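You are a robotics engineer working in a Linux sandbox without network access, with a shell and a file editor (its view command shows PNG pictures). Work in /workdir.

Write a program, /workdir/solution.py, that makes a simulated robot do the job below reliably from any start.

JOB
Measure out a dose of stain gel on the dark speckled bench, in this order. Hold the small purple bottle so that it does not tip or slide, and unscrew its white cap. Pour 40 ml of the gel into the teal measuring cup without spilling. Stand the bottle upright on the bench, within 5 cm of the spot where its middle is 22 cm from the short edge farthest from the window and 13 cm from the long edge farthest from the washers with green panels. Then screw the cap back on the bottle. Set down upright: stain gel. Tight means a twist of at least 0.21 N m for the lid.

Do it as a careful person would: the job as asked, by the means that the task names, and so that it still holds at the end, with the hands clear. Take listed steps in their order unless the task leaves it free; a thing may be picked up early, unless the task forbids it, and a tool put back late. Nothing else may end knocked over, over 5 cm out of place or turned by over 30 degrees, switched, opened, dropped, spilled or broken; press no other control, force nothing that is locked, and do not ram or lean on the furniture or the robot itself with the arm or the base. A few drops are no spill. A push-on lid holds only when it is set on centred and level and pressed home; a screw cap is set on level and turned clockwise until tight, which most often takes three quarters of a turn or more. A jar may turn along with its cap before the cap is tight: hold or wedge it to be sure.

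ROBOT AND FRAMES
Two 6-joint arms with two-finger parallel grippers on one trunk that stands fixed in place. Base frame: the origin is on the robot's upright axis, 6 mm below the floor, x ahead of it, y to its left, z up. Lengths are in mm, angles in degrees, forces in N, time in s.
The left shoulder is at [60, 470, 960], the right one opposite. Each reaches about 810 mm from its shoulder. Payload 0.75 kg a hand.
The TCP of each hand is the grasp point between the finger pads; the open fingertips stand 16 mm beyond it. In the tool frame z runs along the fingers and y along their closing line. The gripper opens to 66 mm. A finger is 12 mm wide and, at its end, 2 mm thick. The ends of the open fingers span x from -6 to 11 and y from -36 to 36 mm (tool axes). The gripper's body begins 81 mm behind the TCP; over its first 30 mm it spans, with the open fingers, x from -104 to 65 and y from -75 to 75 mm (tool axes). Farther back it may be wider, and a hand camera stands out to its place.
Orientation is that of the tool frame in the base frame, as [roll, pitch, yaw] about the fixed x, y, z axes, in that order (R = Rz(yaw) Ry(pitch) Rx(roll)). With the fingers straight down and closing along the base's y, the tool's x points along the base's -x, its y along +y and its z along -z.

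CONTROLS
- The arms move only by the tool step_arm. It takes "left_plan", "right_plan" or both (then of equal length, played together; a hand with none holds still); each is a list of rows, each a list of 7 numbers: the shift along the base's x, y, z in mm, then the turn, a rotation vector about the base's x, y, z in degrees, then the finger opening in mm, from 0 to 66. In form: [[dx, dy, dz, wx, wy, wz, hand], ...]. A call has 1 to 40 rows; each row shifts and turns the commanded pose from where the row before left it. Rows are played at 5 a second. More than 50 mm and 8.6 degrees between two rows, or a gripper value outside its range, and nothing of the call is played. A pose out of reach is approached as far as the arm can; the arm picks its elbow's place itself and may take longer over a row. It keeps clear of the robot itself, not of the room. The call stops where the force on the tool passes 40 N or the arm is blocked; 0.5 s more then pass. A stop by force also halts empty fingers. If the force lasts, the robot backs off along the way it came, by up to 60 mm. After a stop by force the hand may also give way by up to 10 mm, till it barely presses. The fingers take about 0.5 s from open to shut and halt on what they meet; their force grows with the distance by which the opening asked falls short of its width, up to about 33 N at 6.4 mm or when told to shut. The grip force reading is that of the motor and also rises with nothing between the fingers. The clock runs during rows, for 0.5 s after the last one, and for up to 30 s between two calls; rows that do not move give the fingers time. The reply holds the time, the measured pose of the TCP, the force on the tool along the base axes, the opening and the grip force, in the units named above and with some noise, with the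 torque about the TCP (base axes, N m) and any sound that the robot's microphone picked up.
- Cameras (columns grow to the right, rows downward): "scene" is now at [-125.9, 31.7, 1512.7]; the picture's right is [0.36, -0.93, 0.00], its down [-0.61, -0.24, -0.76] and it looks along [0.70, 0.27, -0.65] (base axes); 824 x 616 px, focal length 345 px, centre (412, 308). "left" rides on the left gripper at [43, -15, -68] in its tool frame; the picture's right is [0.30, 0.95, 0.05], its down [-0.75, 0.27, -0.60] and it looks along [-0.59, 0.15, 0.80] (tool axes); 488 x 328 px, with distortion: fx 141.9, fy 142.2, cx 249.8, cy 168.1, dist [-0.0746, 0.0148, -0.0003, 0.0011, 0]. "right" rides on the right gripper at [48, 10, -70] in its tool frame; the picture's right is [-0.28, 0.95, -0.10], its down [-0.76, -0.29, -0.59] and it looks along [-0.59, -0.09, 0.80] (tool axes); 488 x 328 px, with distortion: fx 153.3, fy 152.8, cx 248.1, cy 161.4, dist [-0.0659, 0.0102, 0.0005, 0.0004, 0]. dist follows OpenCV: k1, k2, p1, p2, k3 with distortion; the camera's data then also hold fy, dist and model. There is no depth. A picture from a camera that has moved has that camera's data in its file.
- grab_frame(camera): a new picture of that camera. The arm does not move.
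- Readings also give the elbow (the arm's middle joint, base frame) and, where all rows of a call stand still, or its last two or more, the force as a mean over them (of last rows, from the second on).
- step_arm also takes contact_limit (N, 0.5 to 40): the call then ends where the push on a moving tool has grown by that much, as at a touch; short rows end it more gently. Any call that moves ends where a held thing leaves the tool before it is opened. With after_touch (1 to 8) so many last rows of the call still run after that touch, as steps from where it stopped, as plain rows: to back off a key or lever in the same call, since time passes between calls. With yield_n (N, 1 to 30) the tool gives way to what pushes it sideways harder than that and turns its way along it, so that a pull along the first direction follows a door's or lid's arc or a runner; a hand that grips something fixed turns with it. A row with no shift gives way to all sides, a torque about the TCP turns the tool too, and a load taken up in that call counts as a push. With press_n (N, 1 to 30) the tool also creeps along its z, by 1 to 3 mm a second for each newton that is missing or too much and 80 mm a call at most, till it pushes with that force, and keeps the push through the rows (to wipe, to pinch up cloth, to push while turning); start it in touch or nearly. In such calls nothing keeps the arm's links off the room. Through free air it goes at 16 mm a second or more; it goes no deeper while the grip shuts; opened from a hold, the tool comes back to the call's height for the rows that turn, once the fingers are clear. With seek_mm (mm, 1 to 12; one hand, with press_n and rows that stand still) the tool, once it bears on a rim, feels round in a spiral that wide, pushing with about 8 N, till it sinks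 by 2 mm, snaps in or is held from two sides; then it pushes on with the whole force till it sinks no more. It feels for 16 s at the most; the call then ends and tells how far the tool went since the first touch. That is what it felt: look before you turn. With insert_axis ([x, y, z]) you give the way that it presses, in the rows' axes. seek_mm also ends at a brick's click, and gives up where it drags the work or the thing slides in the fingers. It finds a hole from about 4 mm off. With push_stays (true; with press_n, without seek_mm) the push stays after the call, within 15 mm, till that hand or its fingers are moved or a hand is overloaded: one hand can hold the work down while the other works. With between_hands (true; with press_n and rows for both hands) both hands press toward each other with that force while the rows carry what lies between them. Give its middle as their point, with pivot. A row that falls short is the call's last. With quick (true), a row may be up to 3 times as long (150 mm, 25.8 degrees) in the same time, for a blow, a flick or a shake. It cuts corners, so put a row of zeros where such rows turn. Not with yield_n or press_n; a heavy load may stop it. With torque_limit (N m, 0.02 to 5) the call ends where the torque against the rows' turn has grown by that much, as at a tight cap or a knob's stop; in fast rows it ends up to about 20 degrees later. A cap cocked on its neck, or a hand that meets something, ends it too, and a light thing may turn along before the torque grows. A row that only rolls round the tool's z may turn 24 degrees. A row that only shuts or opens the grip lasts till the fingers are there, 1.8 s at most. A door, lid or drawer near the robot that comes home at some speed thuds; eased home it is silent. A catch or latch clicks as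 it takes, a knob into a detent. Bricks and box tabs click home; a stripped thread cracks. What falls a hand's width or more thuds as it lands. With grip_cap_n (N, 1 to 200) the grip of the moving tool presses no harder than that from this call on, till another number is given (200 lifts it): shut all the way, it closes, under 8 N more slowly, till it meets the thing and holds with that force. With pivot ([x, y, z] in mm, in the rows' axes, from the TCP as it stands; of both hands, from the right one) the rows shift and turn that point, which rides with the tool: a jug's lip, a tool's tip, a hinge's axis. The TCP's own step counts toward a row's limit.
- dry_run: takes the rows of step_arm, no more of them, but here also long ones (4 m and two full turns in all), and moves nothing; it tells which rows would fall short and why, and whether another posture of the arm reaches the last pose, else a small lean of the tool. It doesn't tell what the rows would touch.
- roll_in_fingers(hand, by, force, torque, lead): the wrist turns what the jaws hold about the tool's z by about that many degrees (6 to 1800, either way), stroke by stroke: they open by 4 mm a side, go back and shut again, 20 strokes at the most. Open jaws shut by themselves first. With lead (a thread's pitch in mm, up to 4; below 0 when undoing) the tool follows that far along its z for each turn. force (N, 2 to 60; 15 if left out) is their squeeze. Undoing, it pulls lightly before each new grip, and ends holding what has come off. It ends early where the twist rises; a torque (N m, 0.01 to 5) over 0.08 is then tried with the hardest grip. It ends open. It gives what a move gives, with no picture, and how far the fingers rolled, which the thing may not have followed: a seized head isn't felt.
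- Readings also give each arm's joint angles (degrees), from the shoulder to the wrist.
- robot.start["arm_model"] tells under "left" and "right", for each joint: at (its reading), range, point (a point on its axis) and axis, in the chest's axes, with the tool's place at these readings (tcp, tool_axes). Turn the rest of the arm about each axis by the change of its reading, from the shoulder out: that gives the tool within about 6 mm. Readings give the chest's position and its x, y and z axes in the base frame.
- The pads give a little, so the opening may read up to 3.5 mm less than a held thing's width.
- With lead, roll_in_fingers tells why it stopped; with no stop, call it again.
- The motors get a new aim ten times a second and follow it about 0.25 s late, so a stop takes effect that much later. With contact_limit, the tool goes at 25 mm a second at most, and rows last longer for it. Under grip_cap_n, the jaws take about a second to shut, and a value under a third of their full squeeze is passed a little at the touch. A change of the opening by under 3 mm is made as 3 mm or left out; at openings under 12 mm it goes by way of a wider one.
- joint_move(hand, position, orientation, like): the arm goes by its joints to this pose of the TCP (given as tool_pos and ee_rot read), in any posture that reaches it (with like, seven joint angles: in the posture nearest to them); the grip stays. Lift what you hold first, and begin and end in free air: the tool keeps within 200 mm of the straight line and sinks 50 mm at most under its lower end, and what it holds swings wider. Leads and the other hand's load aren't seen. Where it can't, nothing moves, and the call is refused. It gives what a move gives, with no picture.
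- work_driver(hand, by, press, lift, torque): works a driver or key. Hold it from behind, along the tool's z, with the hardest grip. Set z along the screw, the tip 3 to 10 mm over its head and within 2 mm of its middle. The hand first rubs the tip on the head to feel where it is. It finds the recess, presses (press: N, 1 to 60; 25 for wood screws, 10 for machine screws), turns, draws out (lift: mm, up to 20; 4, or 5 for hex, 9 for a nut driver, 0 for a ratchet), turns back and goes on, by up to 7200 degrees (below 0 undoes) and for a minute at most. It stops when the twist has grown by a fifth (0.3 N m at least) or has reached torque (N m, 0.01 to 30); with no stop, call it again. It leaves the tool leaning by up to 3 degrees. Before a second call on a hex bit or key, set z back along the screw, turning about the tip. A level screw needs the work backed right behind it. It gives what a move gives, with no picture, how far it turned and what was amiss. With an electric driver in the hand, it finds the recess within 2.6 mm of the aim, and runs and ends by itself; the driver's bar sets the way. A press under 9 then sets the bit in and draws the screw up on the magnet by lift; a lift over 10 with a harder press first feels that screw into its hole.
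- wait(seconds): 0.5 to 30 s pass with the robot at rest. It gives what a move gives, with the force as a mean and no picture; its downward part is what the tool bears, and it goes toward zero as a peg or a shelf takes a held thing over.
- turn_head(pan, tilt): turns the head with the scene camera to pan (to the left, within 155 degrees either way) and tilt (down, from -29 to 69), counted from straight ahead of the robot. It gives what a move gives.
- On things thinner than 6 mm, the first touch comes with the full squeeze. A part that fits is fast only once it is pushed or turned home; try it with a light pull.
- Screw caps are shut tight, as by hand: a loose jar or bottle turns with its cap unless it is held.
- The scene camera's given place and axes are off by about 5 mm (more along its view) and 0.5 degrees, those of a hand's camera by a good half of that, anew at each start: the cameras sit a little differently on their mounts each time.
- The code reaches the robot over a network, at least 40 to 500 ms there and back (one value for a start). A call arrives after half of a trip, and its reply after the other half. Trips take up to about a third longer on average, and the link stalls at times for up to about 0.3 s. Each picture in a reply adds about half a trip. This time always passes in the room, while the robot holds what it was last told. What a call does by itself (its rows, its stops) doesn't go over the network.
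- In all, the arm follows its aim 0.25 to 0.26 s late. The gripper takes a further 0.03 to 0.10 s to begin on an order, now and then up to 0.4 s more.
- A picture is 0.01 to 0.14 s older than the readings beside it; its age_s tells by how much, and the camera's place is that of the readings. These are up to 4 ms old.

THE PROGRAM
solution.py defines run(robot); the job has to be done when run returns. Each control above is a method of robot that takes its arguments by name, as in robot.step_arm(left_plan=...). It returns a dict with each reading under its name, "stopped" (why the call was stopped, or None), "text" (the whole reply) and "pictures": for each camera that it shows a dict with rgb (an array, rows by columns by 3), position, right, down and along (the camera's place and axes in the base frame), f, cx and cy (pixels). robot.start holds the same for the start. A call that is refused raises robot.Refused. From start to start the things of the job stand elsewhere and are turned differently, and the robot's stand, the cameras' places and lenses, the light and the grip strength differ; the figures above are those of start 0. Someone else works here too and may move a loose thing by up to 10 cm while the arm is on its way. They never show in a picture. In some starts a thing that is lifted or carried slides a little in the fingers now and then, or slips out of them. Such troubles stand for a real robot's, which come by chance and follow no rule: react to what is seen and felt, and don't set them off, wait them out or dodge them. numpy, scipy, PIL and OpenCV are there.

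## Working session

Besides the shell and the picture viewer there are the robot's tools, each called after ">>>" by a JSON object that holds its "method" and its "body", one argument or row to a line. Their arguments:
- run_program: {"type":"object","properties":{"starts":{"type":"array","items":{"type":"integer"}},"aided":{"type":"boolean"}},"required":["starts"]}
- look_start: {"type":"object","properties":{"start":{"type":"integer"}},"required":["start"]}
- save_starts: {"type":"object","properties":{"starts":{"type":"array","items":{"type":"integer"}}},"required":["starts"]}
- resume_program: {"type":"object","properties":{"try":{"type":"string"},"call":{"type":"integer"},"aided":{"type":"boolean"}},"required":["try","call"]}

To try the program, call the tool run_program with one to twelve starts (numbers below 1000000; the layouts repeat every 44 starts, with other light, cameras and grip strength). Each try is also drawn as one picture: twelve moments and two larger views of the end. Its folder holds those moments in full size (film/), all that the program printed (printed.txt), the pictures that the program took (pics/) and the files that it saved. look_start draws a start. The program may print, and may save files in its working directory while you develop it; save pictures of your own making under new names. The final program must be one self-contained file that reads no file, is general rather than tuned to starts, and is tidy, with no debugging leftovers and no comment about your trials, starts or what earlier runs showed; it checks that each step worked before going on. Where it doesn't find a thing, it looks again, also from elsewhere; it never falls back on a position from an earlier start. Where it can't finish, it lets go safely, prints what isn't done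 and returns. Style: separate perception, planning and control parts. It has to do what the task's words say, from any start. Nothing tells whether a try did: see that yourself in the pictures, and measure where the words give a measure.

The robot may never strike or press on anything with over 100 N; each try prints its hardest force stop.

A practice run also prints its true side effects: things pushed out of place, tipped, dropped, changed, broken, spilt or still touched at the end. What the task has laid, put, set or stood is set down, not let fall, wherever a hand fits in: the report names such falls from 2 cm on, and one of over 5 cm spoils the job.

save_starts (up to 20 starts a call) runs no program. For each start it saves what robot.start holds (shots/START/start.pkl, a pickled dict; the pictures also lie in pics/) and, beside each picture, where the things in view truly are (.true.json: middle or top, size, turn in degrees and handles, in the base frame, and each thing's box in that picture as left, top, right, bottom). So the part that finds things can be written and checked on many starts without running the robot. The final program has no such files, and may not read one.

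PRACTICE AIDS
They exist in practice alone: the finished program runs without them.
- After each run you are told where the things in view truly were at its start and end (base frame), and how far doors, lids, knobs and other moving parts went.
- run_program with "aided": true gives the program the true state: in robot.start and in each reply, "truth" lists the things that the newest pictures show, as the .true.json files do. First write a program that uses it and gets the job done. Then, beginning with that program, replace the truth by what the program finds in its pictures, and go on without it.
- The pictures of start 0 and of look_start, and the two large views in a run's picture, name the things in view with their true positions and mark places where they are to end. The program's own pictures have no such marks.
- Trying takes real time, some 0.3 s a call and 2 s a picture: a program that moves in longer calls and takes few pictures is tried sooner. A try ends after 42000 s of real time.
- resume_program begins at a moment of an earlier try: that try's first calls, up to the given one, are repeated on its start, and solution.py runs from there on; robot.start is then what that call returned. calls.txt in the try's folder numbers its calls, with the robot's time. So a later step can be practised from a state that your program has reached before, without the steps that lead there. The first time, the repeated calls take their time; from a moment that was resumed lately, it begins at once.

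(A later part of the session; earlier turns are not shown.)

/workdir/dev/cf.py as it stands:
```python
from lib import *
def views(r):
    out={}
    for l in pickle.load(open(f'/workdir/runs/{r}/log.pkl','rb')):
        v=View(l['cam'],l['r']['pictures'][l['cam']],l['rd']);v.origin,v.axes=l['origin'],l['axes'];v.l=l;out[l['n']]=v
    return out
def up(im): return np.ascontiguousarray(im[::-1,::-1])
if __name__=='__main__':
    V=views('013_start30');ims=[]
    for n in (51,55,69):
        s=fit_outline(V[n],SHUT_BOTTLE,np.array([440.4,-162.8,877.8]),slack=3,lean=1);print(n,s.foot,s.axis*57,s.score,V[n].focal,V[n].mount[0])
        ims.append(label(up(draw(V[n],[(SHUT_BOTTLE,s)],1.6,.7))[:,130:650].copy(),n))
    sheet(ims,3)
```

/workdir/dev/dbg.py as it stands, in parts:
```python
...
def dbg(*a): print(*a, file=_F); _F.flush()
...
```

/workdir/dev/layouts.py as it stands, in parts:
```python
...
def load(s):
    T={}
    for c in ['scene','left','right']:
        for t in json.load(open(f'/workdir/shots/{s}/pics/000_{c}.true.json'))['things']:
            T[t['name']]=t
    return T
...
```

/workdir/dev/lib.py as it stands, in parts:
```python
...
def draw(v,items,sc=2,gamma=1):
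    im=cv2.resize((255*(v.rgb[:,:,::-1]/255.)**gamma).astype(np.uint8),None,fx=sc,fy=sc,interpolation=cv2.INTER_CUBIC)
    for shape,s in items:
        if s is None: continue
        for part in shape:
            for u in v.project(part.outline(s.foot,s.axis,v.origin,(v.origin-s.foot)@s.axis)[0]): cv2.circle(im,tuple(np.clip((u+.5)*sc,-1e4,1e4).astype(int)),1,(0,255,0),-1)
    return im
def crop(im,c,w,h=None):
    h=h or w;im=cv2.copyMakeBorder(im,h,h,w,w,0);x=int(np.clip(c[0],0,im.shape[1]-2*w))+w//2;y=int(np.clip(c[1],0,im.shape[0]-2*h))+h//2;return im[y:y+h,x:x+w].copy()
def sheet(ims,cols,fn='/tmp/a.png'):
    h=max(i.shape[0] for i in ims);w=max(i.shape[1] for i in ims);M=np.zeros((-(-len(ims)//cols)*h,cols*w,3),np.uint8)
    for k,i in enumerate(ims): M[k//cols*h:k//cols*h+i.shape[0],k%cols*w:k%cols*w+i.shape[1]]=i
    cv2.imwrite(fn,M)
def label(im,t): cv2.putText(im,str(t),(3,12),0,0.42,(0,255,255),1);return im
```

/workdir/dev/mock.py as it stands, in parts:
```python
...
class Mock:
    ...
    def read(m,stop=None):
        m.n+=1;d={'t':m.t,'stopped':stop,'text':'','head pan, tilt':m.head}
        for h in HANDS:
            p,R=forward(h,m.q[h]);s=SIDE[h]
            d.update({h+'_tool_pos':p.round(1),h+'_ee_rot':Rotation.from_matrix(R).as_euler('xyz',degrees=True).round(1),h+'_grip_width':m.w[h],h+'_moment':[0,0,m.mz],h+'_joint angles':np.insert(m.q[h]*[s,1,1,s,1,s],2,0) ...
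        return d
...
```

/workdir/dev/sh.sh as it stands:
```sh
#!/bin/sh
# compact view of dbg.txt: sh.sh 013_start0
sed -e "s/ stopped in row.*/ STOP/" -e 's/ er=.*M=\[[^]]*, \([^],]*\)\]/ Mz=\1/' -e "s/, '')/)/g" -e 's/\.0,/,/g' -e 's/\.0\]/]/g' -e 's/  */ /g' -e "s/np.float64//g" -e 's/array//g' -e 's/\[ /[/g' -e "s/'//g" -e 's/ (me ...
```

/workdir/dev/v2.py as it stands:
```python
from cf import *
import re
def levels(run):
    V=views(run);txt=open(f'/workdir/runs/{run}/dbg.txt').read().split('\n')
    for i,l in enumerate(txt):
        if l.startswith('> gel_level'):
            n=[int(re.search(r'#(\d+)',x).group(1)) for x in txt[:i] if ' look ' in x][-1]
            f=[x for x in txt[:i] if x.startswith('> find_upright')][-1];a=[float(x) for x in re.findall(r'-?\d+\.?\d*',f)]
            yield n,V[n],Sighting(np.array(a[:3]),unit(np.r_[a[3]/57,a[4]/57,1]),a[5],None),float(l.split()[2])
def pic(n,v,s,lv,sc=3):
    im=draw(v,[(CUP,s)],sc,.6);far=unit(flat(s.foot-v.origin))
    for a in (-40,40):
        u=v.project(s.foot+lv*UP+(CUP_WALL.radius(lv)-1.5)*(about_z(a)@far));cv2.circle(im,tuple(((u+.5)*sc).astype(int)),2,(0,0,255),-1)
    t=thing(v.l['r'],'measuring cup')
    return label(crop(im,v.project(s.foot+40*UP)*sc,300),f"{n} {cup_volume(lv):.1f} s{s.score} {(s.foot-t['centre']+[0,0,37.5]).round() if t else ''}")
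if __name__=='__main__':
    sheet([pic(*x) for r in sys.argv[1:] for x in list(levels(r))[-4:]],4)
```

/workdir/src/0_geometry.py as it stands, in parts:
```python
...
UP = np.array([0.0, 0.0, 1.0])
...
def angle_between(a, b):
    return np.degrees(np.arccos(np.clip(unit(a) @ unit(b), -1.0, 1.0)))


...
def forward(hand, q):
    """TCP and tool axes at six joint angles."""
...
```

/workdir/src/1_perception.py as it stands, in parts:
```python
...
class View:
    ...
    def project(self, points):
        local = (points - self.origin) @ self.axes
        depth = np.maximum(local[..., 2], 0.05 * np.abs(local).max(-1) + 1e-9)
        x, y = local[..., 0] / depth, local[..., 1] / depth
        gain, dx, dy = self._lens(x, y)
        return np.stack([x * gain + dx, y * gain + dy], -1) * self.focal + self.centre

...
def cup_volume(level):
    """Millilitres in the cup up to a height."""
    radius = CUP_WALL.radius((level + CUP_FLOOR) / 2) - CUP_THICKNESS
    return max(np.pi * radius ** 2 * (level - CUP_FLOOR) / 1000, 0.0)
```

>>> {"method": "run_program", "body": {
  "starts": [29,31,32,33,36,37,38,40,43,42,17,41],
  "aided": true
}}

```text
start 29: the program ran to its end; ended at 553 s after 331 calls; force stops 0; side effects: none; picture: runs/022_start29/film.png
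truly, at the start (base frame, mm): stain gel bottle middle [556.0, -204.0, 949.0], turned 145.0 degrees; measuring cup middle [748.0, -216.0, 923.0], turned 72.0 degrees; folding bench top top [1229.0, 102.0, 885.0], turned -5.0 degrees; lid middle [556.0, -204.0, 1005.0], turned 145.0 degrees; dolly peg middle [445.0, 471.0, 896.0], turned 7.0 degrees; dolly peg middle [449.0, 445.0, 896.0], turned 7.0 degrees; dolly peg middle [452.0, 419.0, 896.0], turned 7.0 degrees; dolly peg middle [455.0, 394.0, 896.0], turned 7.0 degrees; dolly peg middle [458.0, 368.0, 896.0], turned 7.0 degrees; peg tray middle [504.0, 426.0, 902.0], turned 7.0 degrees; dolly peg middle [550.0, 484.0, 896.0], turned -173.0 degrees; spray bottle trigger middle [671.0, 444.0, 1110.0], turned to -0.0 degrees (shut 0.0, open 20.0); dolly peg middle [553.0, 458.0, 896.0], turned -173.0 degrees; dolly peg middle [556.0, 432.0, 896.0], turned -173.0 degrees; dolly peg middle [559.0, 406.0, 896.0], turned -173.0 degrees; dolly peg middle [562.0, 381.0, 896.0], turned -173.0 degrees
truly, at the end (base frame, mm): stain gel bottle middle [522.0, -114.0, 949.0], turned 176.0 degrees; measuring cup middle [748.0, -216.0, 923.0], turned 72.0 degrees; folding bench top top [1229.0, 102.0, 885.0], turned -5.0 degrees; spray bottle trigger middle [671.0, 444.0, 1110.0], turned to -0.0 degrees (shut 0.0, open 20.0); dolly peg middle [445.0, 471.0, 896.0], turned 7.0 degrees; dolly peg middle [449.0, 445.0, 896.0], turned 7.0 degrees; dolly peg middle [452.0, 419.0, 896.0], turned 7.0 degrees; peg tray middle [504.0, 426.0, 902.0], turned 7.0 degrees; dolly peg middle [455.0, 394.0, 896.0], turned 7.0 degrees; dolly peg middle [550.0, 484.0, 896.0], turned -173.0 degrees; dolly peg middle [553.0, 458.0,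 896.0], turned -173.0 degrees; dolly peg middle [556.0, 432.0, 896.0], turned -173.0 degrees; spray bottle middle [700.0, 468.0, 1020.0], turned 39.0 degrees; dolly peg middle [458.0, 368.0, 896.0], turned 7.0 degrees; dolly peg middle [559.0, 406.0, 896.0], turned -173.0 degrees; dolly peg middle [562.0, 381.0, 896.0], turned -173.0 degrees
truly, parts that move: spray bottle trigger turns from 0 (shut) to 20 (open) degrees: -0 at the start, -0 to -0 on the way, -0 at the end; blank card drawer slides from 0 (shut) to 300 (open) mm: 0 at the start, 0 to 0 on the way, 0 at the end
The cup holds about 42 ml.

start 31: the program ran to its end; ended at 456 s after 257 calls; force stops 0; side effects: none; picture: runs/022_start31/film.png
truly, at the start (base frame, mm): stain gel bottle middle [418.0, -59.0, 947.0], turned 175.0 degrees; measuring cup middle [622.0, -46.0, 920.0], turned 74.0 degrees; folding bench top top [1142.0, 320.0, 883.0], turned 5.0 degrees; lid middle [418.0, -59.0, 1004.0], turned -97.0 degrees; yellow cleaning cloth middle [372.0, 251.0, 884.0], its own corners [[461.0, 155.0, 884.0], [449.0, 352.0, 884.0], [291.0, 345.0, 884.0], [302.0, 148.0, 884.0]], 100% lying open; detergent pod middle [549.0, 253.0, 896.0], turned 20.0 degrees; detergent pod middle [536.0, 304.0, 896.0], turned 16.0 degrees; dolly peg middle [326.0, 433.0, 894.0], turned 5.0 degrees; dolly peg middle [323.0, 459.0, 894.0], turned 5.0 degrees; detergent pod middle [596.0, 267.0, 896.0], turned 23.0 degrees
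truly, at the end (base frame, mm): stain gel bottle middle [485.0, -20.0, 947.0], turned -179.0 degrees; measuring cup middle [622.0, -46.0, 920.0], turned 74.0 degrees; folding bench top top [1142.0, 320.0, 883.0], turned 5.0 degrees; lid middle [671.0, 445.0, 1073.0], turned -12.0 degrees; spray bottle middle [569.0, 580.0, 1018.0], turned 52.0 degrees; opened detergent bottle middle [671.0, 445.0, 982.0], turned -12.0 degrees; dolly peg middle [428.0, 469.0, 894.0], turned -175.0 degrees; dolly peg middle [430.0, 443.0, 894.0], turned -175.0 degrees; dolly peg middle [425.0, 494.0, 894.0], turned -175.0 degrees; dolly peg middle [423.0, 520.0, 894.0], turned -175.0 degrees; dolly peg middle [420.0, 546.0, 894.0], turned -175.0 degrees; lid middle [776.0, 481.0, 1073.0], turned 24.0 degrees; peg tray middle [373.0, 490.0, 900.0], turned 5.0 degrees; dolly peg middle [323.0, 459.0, 894.0], turned 5.0 degrees; dolly peg middle [326.0, 433.0, 894.0], turned 5.0 degrees; dolly peg middle [321.0, 485.0, 894.0], turned 5.0 degrees
truly, parts that move: spray bottle trigger turns from 0 (shut) to 20 (open) degrees: -0 at the start, -0 to -0 on the way, -0 at the end
The cup holds about 39 ml.

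start 32: the program ran to its end; ended at 408 s after 269 calls; force stops 0; side effects: none; picture: runs/022_start32/film.png
truly, at the start (base frame, mm): stain gel bottle middle [440.0, 77.0, 952.0], turned 19.0 degrees; measuring cup middle [579.0, 47.0, 926.0], turned -114.0 degrees; folding bench top top [1130.0, 241.0, 888.0], turned -1.0 degrees; lid middle [440.0, 77.0, 1009.0], turned 84.0 degrees; yellow cleaning cloth middle [358.0, 262.0, 889.0], its own corners [[435.0, 157.0, 890.0], [446.0, 354.0, 889.0], [288.0, 365.0, 889.0], [276.0, 168.0, 889.0]], 100% lying open; detergent pod middle [516.0, 215.0, 901.0], turned -26.0 degrees; dolly peg middle [339.0, 431.0, 899.0], turned -6.0 degrees; detergent pod middle [544.0, 260.0, 901.0], turned -30.0 degrees; detergent pod middle [559.0, 191.0, 901.0], turned -24.0 degrees; dolly peg middle [342.0, 456.0, 899.0], turned -6.0 degrees; dolly peg middle [443.0, 419.0, 899.0], turned 174.0 degrees; pod tub middle [577.0, 214.0, 910.0], turned -28.0 degrees; dolly peg middle [345.0, 482.0, 899.0], turned -6.0 degrees; detergent pod middle [590.0, 232.0, 901.0], turned -30.0 degrees; dolly peg middle [446.0, 445.0, 899.0], turned 174.0 degrees; peg tray middle [397.0, 476.0, 905.0], turned -6.0 degrees
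truly, at the end (base frame, mm): stain gel bottle middle [444.0, -10.0, 952.0], turned -12.0 degrees; measuring cup middle [579.0, 47.0, 926.0], turned -114.0 degrees; folding bench top top [1130.0, 241.0, 888.0], turned -1.0 degrees; lid middle [673.0, 417.0, 1078.0], turned 56.0 degrees; spray bottle middle [590.0, 564.0, 1023.0], turned -20.0 degrees; dolly peg middle [449.0, 470.0, 899.0], turned 174.0 degrees; dolly peg middle [452.0, 496.0, 899.0], turned 174.0 degrees; dolly peg middle [446.0, 445.0, 899.0], turned 174.0 degrees; opened detergent bottle middle [673.0, 417.0, 987.0], turned 56.0 degrees; dolly peg middle [455.0, 522.0, 899.0], turned 174.0 degrees; dolly peg middle [443.0, 419.0, 899.0], turned 174.0 degrees; peg tray middle [397.0, 476.0, 905.0], turned -6.0 degrees; lid middle [789.0, 420.0, 1078.0], turned -36.0 degrees; dolly peg middle [345.0, 482.0, 899.0], turned -6.0 degrees; dolly peg middle [348.0, 508.0, 899.0], turned -6.0 degrees; dolly peg middle [342.0, 456.0, 899.0], turned -6.0 degrees
truly, parts that move: spray bottle trigger turns from 0 (shut) to 20 (open) degrees: -0 at the start, -0 to -0 on the way, -0 at the end
The cup holds about 40 ml.

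start 33: the program ran to its end; ended at 607 s after 347 calls; force stops 0; side effects: none; picture: runs/022_start33/film.png
truly, at the start (base frame, mm): stain gel bottle middle [535.0, -135.0, 950.0], turned 179.0 degrees; measuring cup middle [520.0, -234.0, 924.0], turned -21.0 degrees; folding bench top top [1157.0, 81.0, 886.0], turned -3.0 degrees; dolly peg middle [369.0, 411.0, 897.0], turned -3.0 degrees; dolly peg middle [368.0, 385.0, 897.0], turned -3.0 degrees; dolly peg middle [367.0, 359.0, 897.0], turned -3.0 degrees; spray bottle trigger middle [588.0, 416.0, 1112.0], turned to -0.0 degrees (shut 0.0, open 20.0); dolly peg middle [366.0, 333.0, 897.0], turned -3.0 degrees; lid middle [535.0, -135.0, 1008.0], turned -107.0 degrees; peg tray middle [419.0, 357.0, 904.0], turned -3.0 degrees; dolly peg middle [364.0, 307.0, 897.0], turned -3.0 degrees; dolly peg middle [474.0, 406.0, 897.0], turned 177.0 degrees; dolly peg middle [473.0, 380.0, 897.0], turned 177.0 degrees; dolly peg middle [472.0, 354.0, 897.0], turned 177.0 degrees; dolly peg middle [470.0, 328.0, 897.0], turned 177.0 degrees; dolly peg middle [469.0, 302.0, 897.0], turned 177.0 degrees
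truly, at the end (base frame, mm): stain gel bottle middle [456.0, -153.0, 950.0], turned 158.0 degrees; measuring cup middle [520.0, -234.0, 924.0], turned -21.0 degrees; folding bench top top [1157.0, 81.0, 886.0], turned -3.0 degrees; spray bottle trigger middle [588.0, 416.0, 1112.0], turned to -0.0 degrees (shut 0.0, open 20.0); spray bottle middle [625.0, 418.0, 1021.0], turned 2.0 degrees; dolly peg middle [474.0, 406.0, 897.0], turned 177.0 degrees; dolly peg middle [473.0, 380.0, 897.0], turned 177.0 degrees; dolly peg middle [472.0, 354.0, 897.0], turned 177.0 degrees; dolly peg middle [369.0, 411.0, 897.0], turned -3.0 degrees; peg tray middle [419.0, 357.0, 904.0], turned -3.0 degrees; lid middle [702.0, 268.0, 1077.0], turned 15.0 degrees; dolly peg middle [368.0, 385.0, 897.0], turned -3.0 degrees; dolly peg middle [470.0, 328.0, 897.0], turned 177.0 degrees; dolly peg middle [367.0, 359.0, 897.0], turned -3.0 degrees; dolly peg middle [469.0, 302.0, 897.0], turned 177.0 degrees; dolly peg middle [366.0, 333.0, 897.0], turned -3.0 degrees
truly, parts that move: spray bottle trigger turns from 0 (shut) to 20 (open) degrees: -0 at the start, -0 to -0 on the way, -0 at the end
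Not done: pouring 40 ml (the cup holds 46 ml).
The cup holds about 46 ml.

start 36: the program ran to its end; ended at 483 s after 320 calls; force stops 0; side effects: none; picture: runs/022_start36/film.png
truly, at the start (base frame, mm): stain gel bottle middle [455.0, 82.0, 937.0], turned 2.0 degrees; measuring cup middle [624.0, 44.0, 911.0], turned -169.0 degrees; folding bench top top [1221.0, 279.0, 873.0], turned 3.0 degrees; lid middle [455.0, 82.0, 993.0], turned 2.0 degrees; yellow cleaning cloth middle [449.0, 237.0, 874.0], its own corners [[534.0, 138.0, 875.0], [529.0, 335.0, 874.0], [370.0, 333.0, 874.0], [375.0, 136.0, 874.0]], 100% lying open; dolly peg middle [427.0, 433.0, 884.0], turned 21.0 degrees; detergent pod middle [597.0, 157.0, 886.0], turned 12.0 degrees; detergent pod middle [591.0, 208.0, 886.0], turned 8.0 degrees; dolly peg middle [418.0, 458.0, 884.0], turned 21.0 degrees
truly, at the end (base frame, mm): stain gel bottle middle [540.0, -24.0, 937.0], turned 11.0 degrees; measuring cup middle [624.0, 44.0, 911.0], turned -169.0 degrees; folding bench top top [1221.0, 279.0, 873.0], turned 3.0 degrees; spray bottle middle [661.0, 564.0, 1008.0], turned -15.0 degrees; lid middle [755.0, 413.0, 1063.0], turned 5.0 degrees; dolly peg middle [516.0, 495.0, 884.0], turned -159.0 degrees; peg tray middle [458.0, 500.0, 890.0], turned 21.0 degrees; dolly peg middle [526.0, 470.0, 884.0], turned -159.0 degrees; dolly peg middle [507.0, 519.0, 884.0], turned -159.0 degrees; dolly peg middle [418.0, 458.0, 884.0], turned 21.0 degrees; dolly peg middle [427.0, 433.0, 884.0], turned 21.0 degrees; dolly peg middle [498.0, 543.0, 884.0], turned -159.0 degrees; dolly peg middle [409.0, 482.0, 884.0], turned 21.0 degrees; dolly peg middle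 [400.0, 506.0, 884.0], turned 21.0 degrees; dolly peg middle [489.0, 568.0, 884.0], turned -159.0 degrees; dolly peg middle [391.0, 531.0, 884.0], turned 21.0 degrees
truly, parts that move: spray bottle trigger turns from 0 (shut) to 20 (open) degrees: -0 at the start, -0 to -0 on the way, -0 at the end
The cup holds about 39 ml.

start 37: the program ran to its end; ended at 434 s after 272 calls; force stops 0; side effects: none; picture: runs/022_start37/film.png
truly, at the start (base frame, mm): stain gel bottle middle [504.0, 47.0, 938.0], turned 12.0 degrees; measuring cup middle [720.0, -165.0, 912.0], turned -45.0 degrees; folding bench top top [1237.0, -271.0, 874.0], turned -47.0 degrees; lid middle [504.0, 47.0, 995.0], turned 86.0 degrees
truly, at the end (base frame, mm): stain gel bottle middle [562.0, 34.0, 938.0], turned 9.0 degrees; measuring cup middle [720.0, -165.0, 912.0], turned -45.0 degrees; folding bench top top [1237.0, -271.0, 874.0], turned -47.0 degrees; yellow cleaning cloth middle [712.0, 295.0, 875.0], its own corners [[690.0, 167.0, 876.0], [838.0, 297.0, 875.0], [736.0, 418.0, 875.0], [587.0, 288.0, 875.0]], 100% lying open
truly, parts that move: blank card drawer slides from 0 (shut) to 300 (open) mm: 0 at the start, 0 to 0 on the way, 0 at the end
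The cup holds about 40 ml.

start 38: the program ran to its end; ended at 458 s after 277 calls; force stops 0; side effects: none; picture: runs/022_start38/film.png
truly, at the start (base frame, mm): stain gel bottle middle [404.0, 36.0, 950.0], turned -19.0 degrees; measuring cup middle [589.0, 31.0, 924.0], turned -172.0 degrees; folding bench top top [1160.0, 168.0, 886.0], turned -7.0 degrees; lid middle [404.0, 36.0, 1008.0], turned 65.0 degrees; yellow cleaning cloth middle [393.0, 261.0, 887.0], its own corners [[459.0, 149.0, 888.0], [489.0, 343.0, 887.0], [332.0, 369.0, 887.0], [302.0, 175.0, 887.0]], 100% lying open; detergent pod middle [530.0, 195.0, 900.0], turned 15.0 degrees; detergent pod middle [542.0, 144.0, 900.0], turned 19.0 degrees; dolly peg middle [387.0, 445.0, 897.0], turned -19.0 degrees; pod tub middle [585.0, 186.0, 909.0], turned 18.0 degrees; detergent pod middle [582.0, 208.0, 900.0], turned 16.0 degrees; detergent pod middle [589.0, 157.0, 900.0], turned 22.0 degrees; dolly peg middle [396.0, 470.0, 897.0], turned -19.0 degrees; dolly peg middle [486.0, 410.0, 897.0], turned 161.0 degrees
truly, at the end (base frame, mm): stain gel bottle middle [447.0, -28.0, 950.0], turned -17.0 degrees; measuring cup middle [589.0, 31.0, 924.0], turned -172.0 degrees; folding bench top top [1160.0, 168.0, 886.0], turned -7.0 degrees; lid middle [730.0, 390.0, 1077.0], turned -31.0 degrees; spray bottle middle [658.0, 546.0, 1021.0], turned -1.0 degrees; dolly peg middle [503.0, 459.0, 897.0], turned 161.0 degrees; dolly peg middle [512.0, 484.0, 897.0], turned 161.0 degrees; peg tray middle [454.0, 477.0, 904.0], turned -19.0 degrees; dolly peg middle [495.0, 435.0, 897.0], turned 161.0 degrees; dolly peg middle [521.0, 508.0, 897.0], turned 161.0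 degrees; dolly peg middle [486.0, 410.0, 897.0], turned 161.0 degrees; dolly peg middle [404.0, 494.0, 897.0], turned -19.0 degrees; dolly peg middle [413.0, 519.0, 897.0], turned -19.0 degrees; dolly peg middle [396.0, 470.0, 897.0], turned -19.0 degrees; dolly peg middle [422.0, 543.0, 897.0], turned -19.0 degrees; dolly peg middle [387.0, 445.0, 897.0], turned -19.0 degrees
truly, parts that move: spray bottle trigger turns from 0 (shut) to 20 (open) degrees: -0 at the start, -0 to -0 on the way, -0 at the end
The cup holds about 39 ml.

start 40: the program ran to its end; ended at 622 s after 296 calls; force stops 0; side effects: none; picture: runs/022_start40/film.png
truly, at the start (base frame, mm): stain gel bottle middle [449.0, 22.0, 937.0], turned 105.0 degrees; measuring cup middle [622.0, 133.0, 911.0], turned -160.0 degrees; folding bench top top [1132.0, 368.0, 873.0], turned 4.0 degrees; lid middle [449.0, 22.0, 994.0], turned 105.0 degrees; yellow cleaning cloth middle [361.0, 323.0, 874.0], its own corners [[447.0, 225.0, 875.0], [441.0, 421.0, 875.0], [282.0, 419.0, 874.0], [288.0, 222.0, 874.0]], 100% lying open; detergent pod middle [513.0, 322.0, 887.0], turned 19.0 degrees; detergent pod middle [501.0, 373.0, 887.0], turned 15.0 degrees; detergent pod middle [560.0, 335.0, 887.0], turned 21.0 degrees; pod tub middle [556.0, 364.0, 896.0], turned 17.0 degrees; detergent pod middle [554.0, 386.0, 887.0], turned 15.0 degrees
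truly, at the end (base frame, mm): stain gel bottle middle [466.0, 48.0, 937.0], turned 111.0 degrees; measuring cup middle [622.0, 133.0, 911.0], turned -160.0 degrees; folding bench top top [1132.0, 368.0, 873.0], turned 4.0 degrees; lid middle [668.0, 488.0, 1064.0], turned -37.0 degrees; spray bottle middle [557.0, 663.0, 1008.0], turned -3.0 degrees; dolly peg middle [433.0, 489.0, 884.0], turned 167.0 degrees; dolly peg middle [439.0, 514.0, 884.0], turned 167.0 degrees; opened detergent bottle middle [668.0, 488.0, 972.0], turned -37.0 degrees; dolly peg middle [445.0, 539.0, 884.0], turned 167.0 degrees; dolly peg middle [451.0, 564.0, 884.0], turned 167.0 degrees; lid middle [764.0, 517.0, 1064.0], turned -3.0 degrees; detergent pod middle [501.0, 373.0, 887.0], turned 15.0 degrees; peg tray middle [394.0, 551.0, 891.0], turned -13.0 degrees; dolly peg middle [457.0, 590.0, 884.0], turned 167.0 degrees; detergent pod middle [554.0, 386.0, 887.0], turned 15.0 degrees; pod tub middle [556.0, 364.0, 896.0], turned 17.0 degrees
truly, parts that move: spray bottle trigger turns from 0 (shut) to 20 (open) degrees: -0 at the start, -0 to -0 on the way, -0 at the end; blank card drawer slides from 0 (shut) to 300 (open) mm: 25.9 at the start, 25.9 to 25.9 on the way, 25.9 at the end
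The cup holds about 39 ml.

start 43: the program ran to its end; ended at 437 s after 267 calls; force stops 0; side effects: none; picture: runs/022_start43/film.png
truly, at the start (base frame, mm): stain gel bottle middle [426.0, 12.0, 940.0], turned 100.0 degrees; measuring cup middle [663.0, 60.0, 914.0], turned -122.0 degrees; folding bench top top [1216.0, 328.0, 876.0], turned 6.0 degrees; lid middle [426.0, 12.0, 997.0], turned 127.0 degrees; yellow cleaning cloth middle [447.0, 252.0, 877.0], its own corners [[537.0, 157.0, 878.0], [523.0, 353.0, 877.0], [364.0, 344.0, 877.0], [378.0, 148.0, 877.0]], 100% lying open; dolly peg middle [400.0, 412.0, 887.0], turned 7.0 degrees; dolly peg middle [396.0, 438.0, 887.0], turned 7.0 degrees; dolly peg middle [393.0, 464.0, 887.0], turned 7.0 degrees
truly, at the end (base frame, mm): stain gel bottle middle [563.0, -11.0, 940.0], turned 131.0 degrees; measuring cup middle [663.0, 60.0, 914.0], turned -122.0 degrees; folding bench top top [1216.0, 328.0, 876.0], turned 6.0 degrees; spray bottle trigger middle [603.0, 590.0, 1101.0], turned to -0.0 degrees (shut 0.0, open 20.0); lid middle [748.0, 430.0, 1067.0], turned 58.0 degrees; spray bottle middle [638.0, 601.0, 1011.0], turned 16.0 degrees; dolly peg middle [497.0, 477.0, 887.0], turned -173.0 degrees; dolly peg middle [500.0, 451.0, 887.0], turned -173.0 degrees; dolly peg middle [494.0, 503.0, 887.0], turned -173.0 degrees; peg tray middle [445.0, 471.0, 894.0], turned 7.0 degrees; dolly peg middle [504.0, 426.0, 887.0], turned -173.0 degrees; dolly peg middle [491.0, 529.0, 887.0], turned -173.0 degrees; dolly peg middle [393.0, 464.0, 887.0], turned 7.0 degrees; dolly peg middle [396.0, 438.0, 887.0], turned 7.0 degrees; dolly peg middle [390.0, 490.0,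 887.0], turned 7.0 degrees; dolly peg middle [400.0, 412.0, 887.0], turned 7.0 degrees
truly, parts that move: spray bottle trigger turns from 0 (shut) to 20 (open) degrees: -0 at the start, -0 to -0 on the way, -0 at the end; blank card drawer slides from 0 (shut) to 300 (open) mm: 48.7 at the start, 48.7 to 48.7 on the way, 48.7 at the end
The cup holds about 41 ml.

start 42: the program ran to its end; ended at 538 s after 362 calls; force stops 0; side effects: none; picture: runs/022_start42/film.png
truly, at the start (base frame, mm): stain gel bottle middle [496.0, -226.0, 943.0], turned -84.0 degrees; measuring cup middle [618.0, -79.0, 916.0], turned 124.0 degrees; folding bench top top [1242.0, 25.0, 879.0], turned -5.0 degrees; lid middle [496.0, -226.0, 999.0], turned -57.0 degrees; dolly peg middle [452.0, 374.0, 890.0], turned -4.0 degrees; dolly peg middle [450.0, 348.0, 890.0], turned -4.0 degrees; dolly peg middle [448.0, 322.0, 890.0], turned -4.0 degrees; dolly peg middle [446.0, 296.0, 890.0], turned -4.0 degrees; dolly peg middle [444.0, 270.0, 890.0], turned -4.0 degrees; peg tray middle [500.0, 318.0, 896.0], turned -4.0 degrees; spray bottle trigger middle [675.0, 402.0, 1104.0], turned to -0.0 degrees (shut 0.0, open 20.0); dolly peg middle [556.0, 366.0, 890.0], turned 176.0 degrees; dolly peg middle [555.0, 340.0, 890.0], turned 176.0 degrees; dolly peg middle [553.0, 315.0, 890.0], turned 176.0 degrees; dolly peg middle [551.0, 289.0, 890.0], turned 176.0 degrees; dolly peg middle [549.0, 263.0, 890.0], turned 176.0 degrees
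truly, at the end (base frame, mm): stain gel bottle middle [526.0, -171.0, 943.0], turned -79.0 degrees; measuring cup middle [618.0, -79.0, 916.0], turned 124.0 degrees; folding bench top top [1242.0, 25.0, 879.0], turned -5.0 degrees; spray bottle trigger middle [675.0, 402.0, 1104.0], turned to -0.0 degrees (shut 0.0, open 20.0); dolly peg middle [452.0, 374.0, 890.0], turned -4.0 degrees; dolly peg middle [450.0, 348.0, 890.0], turned -4.0 degrees; spray bottle middle [710.0, 391.0, 1013.0], turned -19.0 degrees; dolly peg middle [556.0, 366.0, 890.0], turned 176.0 degrees; dolly peg middle [448.0, 322.0, 890.0], turned -4.0 degrees; peg tray middle [500.0, 318.0, 896.0], turned -4.0 degrees; dolly peg middle [555.0, 340.0, 890.0], turned 176.0 degrees; dolly peg middle [446.0, 296.0, 890.0], turned -4.0 degrees; dolly peg middle [553.0, 315.0, 890.0], turned 176.0 degrees; lid middle [526.0, -171.0, 999.0], turned -87.0 degrees; dolly peg middle [444.0, 270.0, 890.0], turned -4.0 degrees; dolly peg middle [551.0, 289.0, 890.0], turned 176.0 degrees
truly, parts that move: spray bottle trigger turns from 0 (shut) to 20 (open) degrees: -0 at the start, -0 to -0 on the way, -0 at the end
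The cup holds about 39 ml.

start 17: the program ran to its end; ended at 420 s after 263 calls; force stops 0; side effects: none; picture: runs/022_start17/film.png
truly, at the start (base frame, mm): stain gel bottle middle [508.0, -61.0, 948.0], turned -7.0 degrees; measuring cup middle [651.0, 36.0, 922.0], turned -23.0 degrees; folding bench top top [1231.0, 277.0, 884.0], turned 4.0 degrees; dolly peg middle [399.0, 474.0, 895.0], turned 17.0 degrees; lid middle [508.0, -61.0, 1005.0], turned 21.0 degrees; dolly peg middle [407.0, 449.0, 895.0], turned 17.0 degrees; dolly peg middle [415.0, 425.0, 895.0], turned 17.0 degrees; dolly peg middle [422.0, 400.0, 895.0], turned 17.0 degrees; dolly peg middle [430.0, 375.0, 895.0], turned 17.0 degrees; peg tray middle [465.0, 440.0, 902.0], turned 17.0 degrees; dolly peg middle [500.0, 505.0, 895.0], turned -163.0 degrees; dolly peg middle [507.0, 480.0, 895.0], turned -163.0 degrees; dolly peg middle [515.0, 455.0, 895.0], turned -163.0 degrees; spray bottle trigger middle [626.0, 588.0, 1110.0], turned to -0.0 degrees (shut 0.0, open 20.0); dolly peg middle [523.0, 430.0, 895.0], turned -163.0 degrees; dolly peg middle [530.0, 406.0, 895.0], turned -163.0 degrees
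truly, at the end (base frame, mm): stain gel bottle middle [567.0, -49.0, 948.0], turned 3.0 degrees; measuring cup middle [651.0, 36.0, 922.0], turned -23.0 degrees; folding bench top top [1231.0, 277.0, 884.0], turned 4.0 degrees; spray bottle trigger middle [626.0, 588.0, 1110.0], turned to -0.0 degrees (shut 0.0, open 20.0); spray bottle middle [658.0, 569.0, 1019.0], turned -31.0 degrees; dolly peg middle [507.0, 480.0, 895.0], turned -163.0 degrees; peg tray middle [465.0, 440.0, 902.0], turned 17.0 degrees; dolly peg middle [500.0, 505.0, 895.0], turned -163.0 degrees; dolly peg middle [515.0, 455.0, 895.0], turned -163.0 degrees; dolly peg middle [407.0, 449.0, 895.0], turned 17.0 degrees; dolly peg middle [399.0, 474.0, 895.0], turned 17.0 degrees; dolly peg middle [523.0, 430.0, 895.0], turned -163.0 degrees; dolly peg middle [415.0, 425.0, 895.0], turned 17.0 degrees; dolly peg middle [422.0, 400.0, 895.0], turned 17.0 degrees; dolly peg middle [530.0, 406.0, 895.0], turned -163.0 degrees; dolly peg middle [430.0, 375.0, 895.0], turned 17.0 degrees
truly, parts that move: spray bottle trigger turns from 0 (shut) to 20 (open) degrees: -0 at the start, -0 to -0 on the way, -0 at the end
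The cup holds about 39 ml.

start 41: the program ran to its end; ended at 696 s after 396 calls; force stops 0; side effects: none; picture: runs/022_start41/film.png
truly, at the start (base frame, mm): stain gel bottle middle [437.0, -447.0, 942.0], turned -141.0 degrees; measuring cup middle [336.0, -649.0, 916.0], turned -41.0 degrees; folding bench top top [635.0, -1107.0, 878.0], turned -93.0 degrees; lid middle [437.0, -447.0, 999.0], turned -141.0 degrees
truly, at the end (base frame, mm): stain gel bottle middle [384.0, -413.0, 942.0], turned -146.0 degrees; measuring cup middle [336.0, -649.0, 916.0], turned -41.0 degrees; folding bench top top [635.0, -1107.0, 878.0], turned -93.0 degrees; lid middle [384.0, -413.0, 999.0], turned -169.0 degrees; detergent pod middle [566.0, -588.0, 892.0], turned -128.0 degrees; detergent pod middle [633.0, -504.0, 892.0], turned -129.0 degrees; pod tub middle [618.0, -563.0, 901.0], turned -130.0 degrees; detergent pod middle [633.0, -580.0, 892.0], turned -132.0 degrees; detergent pod middle [605.0, -622.0, 892.0], turned -127.0 degrees; detergent pod middle [670.0, -541.0, 892.0], turned -133.0 degrees; yellow cleaning cloth middle [675.0, -336.0, 879.0], its own corners [[567.0, -410.0, 880.0], [764.0, -426.0, 880.0], [779.0, -268.0, 879.0], [583.0, -252.0, 879.0]], 100% lying open; lid middle [805.0, -664.0, 1069.0], turned -62.0 degrees
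truly, parts that move: blank card drawer slides from 0 (shut) to 300 (open) mm: 0 at the start, 0 to 0 on the way, 0 at the end
The cup holds about 39 ml.
```

```bash
cd /workdir/dev; python sum.py 022 | paste - - | sed -e 's/ cup0//' -e 's/\t */ /'; cat > pr.py <<'E'
from v2 import *
import os
def portions(run):
    T=open(f'/workdir/runs/{run}/dbg.txt').read().split('\n');M={m['n']:m for m in pickle.load(open(f'/workdir/runs/{run}/mov.pkl','rb'))};out=[];ml=0
    for i,l in enumerate(T):
        if l.startswith('> plan_tilt'):
            m=M[int(re.search(r'#(\d+)',T[i+1]).group(1))];R=forward(m['h'],m['q']+m['off'])[1]
            g=[x for x in T[i:] if x.startswith('> gel_level')]
            if not g: break
            new=cup_volume(float(g[0].split()[2]));out.append((float(l.split()[2]),angle_between(R@m['load'][1],UP),ml,new,m['rows']));ml=new
    return out
if __name__=='__main__':
    for r in sys.argv[1:]: print(r,' | '.join(f'{a:.1f}>{b:.1f}: {d-c:.1f} ={d:.1f}' for a,b,c,d,e in portions(r)))
E
python pr.py 022_start33 022_start29 019_start7 019_start14 022_start40; python v2.py 022_start33
```

```text
17 goal10 lid57 grasp 3 aside 1 aloft 0 pulls 2 seat 1 2 ml 0 0 23 39 tw 24 24 48 44 309deg screwed 266 dz 57.0 lift 0.0 stops 0
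29 goal9 lid57 grasp 4 aside 1 aloft 0 pulls 2 seat 1 3 ml 0 0 20 30 37 42 tw 39 38 67 75 279deg screwed 270 dz 57.0 lift 0.0 stops 0
31 goal12 lid57 grasp 3 aside 1 aloft 0 pulls 1 seat 1 3 ml 0 18 31 32 37 39 39 tw 39 37 78 79 295deg screwed 270 dz 57.0 lift 0.0 stops 0
32 goal7 lid57 grasp 3 aside 1 aloft 0 pulls 1 seat 1 2 ml 0 0 13 25 35 37 40 tw 27 20 58 60 227deg screwed 271 dz 57.0 lift 0.0 stops 0
33 goal8 lid57 grasp 5 aside 1 aloft 0 pulls 1 seat 1 2 ml 0 0 27 26 26 46 tw 32 35 70 68 272deg screwed 272 dz 56.0 lift 1.0 stops 1
36 goal16 lid57 grasp 3 aside 1 aloft 0 pulls 2 seat 1 4 ml 0 12 29 33 36 38 39 38 39 39 tw 15 20 54 58 271deg screwed 285 dz 57.0 lift 0.0 stops 0
37 goal16 lid57 grasp 3 aside 1 aloft 0 pulls 1 seat 1 4 ml 0 0 11 26 32 36 40 tw 34 33 76 70 301deg screwed 270 dz 56.0 lift 1.0 stops 0
38 goal12 lid57 grasp 3 aside 1 aloft 0 pulls 1 seat 1 3 ml 0 0 24 32 38 39 39 39 tw 16 38 41 43 332deg screwed 270 dz 57.0 lift 0.0 stops 0
40 goal7 lid58 grasp 3 aside 1 aloft 0 pulls 2 seat 1 2 ml 0 12 25 36 37 38 39 tw 28 45 64 68 363deg screwed 270 dz 57.0 lift 1.0 stops 0
41 goal17 lid57 grasp 4 aside 0 aloft 1 pulls 2 seat 1 3 ml 0 15 26 34 36 37 38 38 38 38 39 39 tw 42 46 77 67 292deg screwed 270 dz 56.0 lift 53.0 stops 0
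42 goal20 lid56 grasp 4 aside 1 aloft 0 pulls 1 seat 1 3 ml 0 0 11 27 35 39 tw 27 45 77 62 304deg screwed 284 dz 56.0 lift 0.0 stops 0
43 goal5 lid57 grasp 3 aside 1 aloft 0 pulls 1 seat 1 2 ml 0 9 32 33 37 39 41 tw 17 17 46 50 275deg screwed 263 dz 57.0 lift 0.0 stops 0
022_start33 78.8>78.1: 0.0 =0.0 | 85.2>84.8: 0.0 =0.0 | 92.0>91.4: 27.0 =27.0 | 91.0>90.5: -0.8 =26.2 | 93.2>93.0: 0.0 =26.2 | 95.2>94.7: 20.2 =46.4
022_start29 78.8>79.0: 0.0 =0.0 | 86.2>86.7: 0.0 =0.0 | 94.0>94.2: 19.9 =19.9 | 94.8>95.0: 10.5 =30.4 | 95.5>96.0: 6.8 =37.3 | 96.5>96.9: 5.2 =42.5
019_start7 79.8>80.0: 0.0 =0.0 | 88.0>88.4: 12.2 =12.2 | 92.8>93.2: 20.8 =33.0 | 92.8>93.3: 8.6 =41.6
019_start14 79.8>79.2: 0.0 =0.0 | 87.0>87.0: 8.5 =8.5 | 92.5>92.9: 20.6 =29.1 | 93.2>93.6: 12.4 =41.6
022_start40 78.8>78.6: 0.0 =0.0 | 85.8>85.3: 12.2 =12.2 | 88.8>88.5: 12.8 =24.9 | 90.0>89.9: 11.5 =36.4 | 89.5>89.1: 0.9 =37.3 | 89.8>89.6: 0.9 =38.1 | 90.0>89.7: 0.9 =39.0
```

View /tmp/a.png

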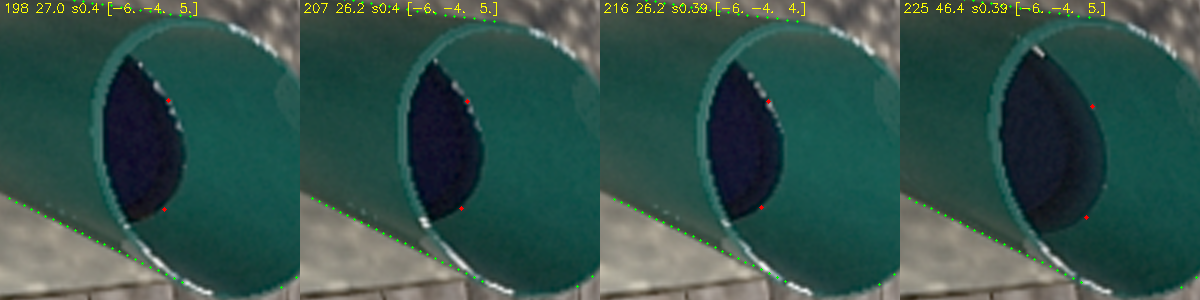

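```bash
cd /workdir; sh dev/sh.sh 022_start33 | sed -n '/#189 /,/#226 /p' | grep -v "find_upright\|plan_peek\|has_ch\|see_cup\|pour_portion\|read_dose\|> track" | sed -e 's/\([0-9][0-9]\)\.[0-9]\([] ]\)/\1\2/g' -e 's/ \[stops.*//' -e 's/ Mz=[^ ]*//' -e 's/ (lid.*//' -e 's/ e=\[[^]]*\]//' | cut -c1-80 | paste - - | head -30; grep -o "#[0-9]* step[0-9]* t=[0-9.]*.*stopped in[^']\{60\}" runs/022_start33/dbg.txt | sed 's/ . p=.*stopped/ stopped/'
```

```text
 #189 look right (sta,[499,-245,1067],103,67)	> gel_level 3.30 
> content_after 53.75 	 #190 step7 r p=[503 -169 1042] w=42 q=[44 11 117 39 -41 39] 
 #191 look right (sta,[504,-162,1042],137,69)	 #192 look scene (sta,[504,-162,1042],137,69)
 #193 step3 r p=[502 -168 1004] w=42 q=[44 17 119 34 -49 46] 	> plan_tilt 92.00 
 #194 step20 r p=[501 -168 1001] w=41 q=[45 17 119 34 -49 69] 	 #195 step7 r p=[501 -168 1002] w=41 q=[44 17 119 34 -49 46] 
> tip_to None T2472	 #196 step4 r p=[502 -168 1049] w=41 q=[44 11 117 39 -42 38] 
 #197 step7 r p=[497 -251 1069] w=41 q=[37 -3 120 68 -26 10] 	 #198 look right (sta,[500,-245,1067],104,68)
> gel_level 16.60 	> content_after 34.25 
 #199 step7 r p=[502 -167 1043] w=41 q=[44 11 117 39 -42 39] 	 #200 look right (sta,[504,-160,1043],138,69)
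 #201 look scene (sta,[504,-160,1043],138,69)	 #202 step4 r p=[503 -169 1004 ] w=41 q=[44 17 119 34 -48 45] 
> plan_tilt 91.00 	 #203 step19 r p=[503 -170 1000] w=41 q=[44 17 119 34 -48 68] 
 #204 step7 r p=[503 -171 1002] w=41 q=[44 17 119 34 -49 46] 	> tip_to None T2804
 #205 step4 r p=[503 -170 1047] w=41 q=[44 11 117 39 -41 37] 	 #206 step7 r p=[496 -250 1069] w=41 q=[37 -3 120 68 -26 10] 
 #207 look right (sta,[498,-244,1067],103,68)	> gel_level 16.20 
> content_after 24.50 	 #208 step7 r p=[503 -170 1044] w=41 q=[44 11 117 40 -41 38] 
 #209 look right (sta,[505,-163,1043],136,69)	 #210 look scene (sta,[505,-163,1043],136,69)
 #211 step4 r p=[502 -168 1002] w=41 q=[44 17 119 34 -49 46] 	> plan_tilt 93.25 
 #212 step20 r p=[501 -169 1000] w=41 q=[44 17 119 34 -49 71] 	 #213 step7 r p=[501 -167 1001] w=41 q=[44 17 119 34 -49 46] 
> tip_to None T3248	 #214 step4 r p=[501 -168 1049] w=41 q=[45 11 117 40 -42 37] 
 #215 step7 r p=[497 -250 1067] w=41 q=[38 -2 120 69 -27 10] 	 #216 look right (sta,[499,-244,1066],103,68)
> gel_level 16.20 	> content_after 13.75 
 #217 step7 r p=[502 -172 1042] w=41 q=[44 11 117 40 -41 39] 	 #218 look right (sta,[504,-165,1041],136,69)
 #219 look scene (sta,[504,-165,1041],136,69)	 #220 step3 r p=[504 -169 1003] w=41 q=[44 17 119 34 -49 46] 
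> plan_tilt 95.25 	 #221 step21 r p=[502 -169 999] w=41 q=[44 17 119 35 -49 72] 
 #222 step8 r p=[503 -168 1001 ] w=41 q=[44 18 119 34 -49 46] 	> tip_to None T3805
 #223 step4 r p=[504 -168 1048] w=41 q=[44 11 116 39 -42 38] 	 #224 step7 r p=[497 -251 1071] w=41 q=[37 -3 120 69 -26 9] 
 #225 look right (sta,[499,-242,1068],105,67)	> gel_level 25.60 
> content_after 14.75 	> withdraw None T3903
> retire_turner None T3903	> hold_bottle None T3903
> plan_at_goal (0.55 [446 -159 887] 53.76 -78.48 -53.48 -78.48) 	> lift_bottle None T3903
#52 step12 t=85.5 stopped in row 9 (right hand): the held thing left the tool; the comma
```

```bash
cd /workdir/dev; python - <<'E'
from cf import *
V=views('022_start33');ims=[];c=np.array([520,-234,924.])
for n in (192,201,210,219,max(V)):
    v=V[n];ims.append(label(crop(draw(v,[],5,.5),v.project(c)*5,220),n))
for n in (191,200,209,218,225):
    v=V[n];ims.append(label(crop(draw(v,[],1.6,.5),v.project(c)*1.6,220),n))
sheet(ims,5)
E
for r in 022_start33 022_start40 022_start43 022_start31; do grep -A3 "> plan_tilt" ../runs/$r/dbg.txt >/dev/null; grep -E "> (tip_to|see_cup|lift_bottle) None|> gel_level" ../runs/$r/dbg.txt | sed -e 's/> //' -e 's/None//' | tr '\n' ' '; echo; done; grep -h -o "\['[^]]*\]$" ../runs/022*/dbg.txt | cut -c1-60 | sort | uniq -c | sort -rn | head
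```

```text
lift_bottle  T285 lift_bottle  T633 tip_to  T851 gel_level 3.30  tip_to  T1500 gel_level 3.30  tip_to  T2472 gel_level 16.60  tip_to  T2804 gel_level 16.20  tip_to  T3248 gel_level 16.20  tip_to  T3805 gel_level 25.60  lift_bottle  T3903 
lift_bottle  T560 tip_to  T882 gel_level 3.30  tip_to  T1857 gel_level 9.40  tip_to  T2965 gel_level 15.60  tip_to  T3473 gel_level 21.00  tip_to  T3816 gel_level 21.40  tip_to  T4120 gel_level 21.80  tip_to  T4338 gel_level 22.20  lift_bottle  T4373 
lift_bottle  T379 tip_to  T622 gel_level 3.30  tip_to  T1762 gel_level 7.60  tip_to  T2924 gel_level 18.80  tip_to  T3421 gel_level 19.20  tip_to  T3893 gel_level 21.40  tip_to  T4258 gel_level 22.00  tip_to  T4504 gel_level 23.20  lift_bottle  T4535 
lift_bottle  T436 tip_to  T783 gel_level 3.30  tip_to  T1728 gel_level 12.40  tip_to  T2650 gel_level 18.60  tip_to  T3030 gel_level 18.80  tip_to  T3481 gel_level 21.40  tip_to  T3802 gel_level 22.00  tip_to  T4127 gel_level 22.20  lift_bottle  T4154 
      1 ['stopped in row 9 (right hand): the held thing left the too
```

View /tmp/a.png

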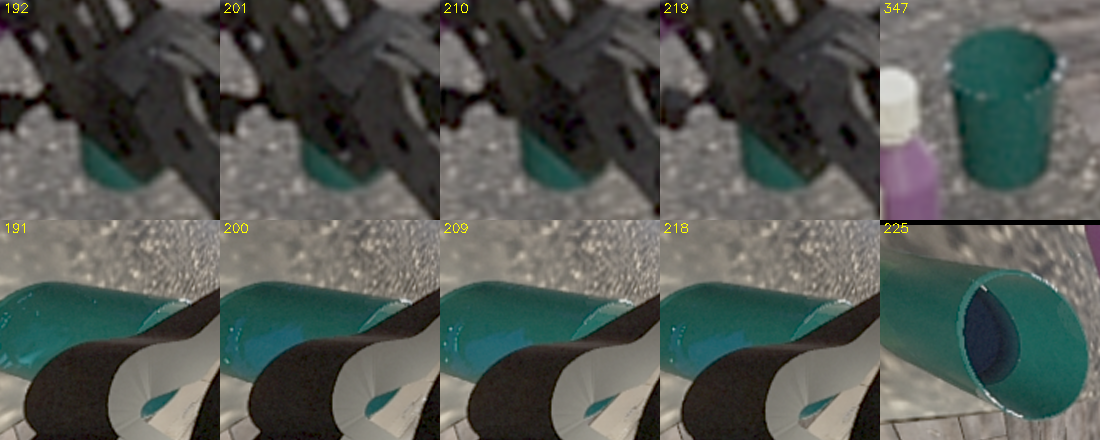

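```bash
cd /workdir/dev; python - <<'E'
from pr import *
ims=[]
for r in ('022_start33','022_start43','022_start29','022_start31'):
    L=list(levels(r));L=[x for x in L if x[3]>4][:5]
    for x in L: ims.append(cv2.resize(pic(*x),(220,220),interpolation=cv2.INTER_AREA))
    ims+= [ims[-1]*0]*(5-len(L))
sheet(ims,5)
E
```

```text
(no output)
```

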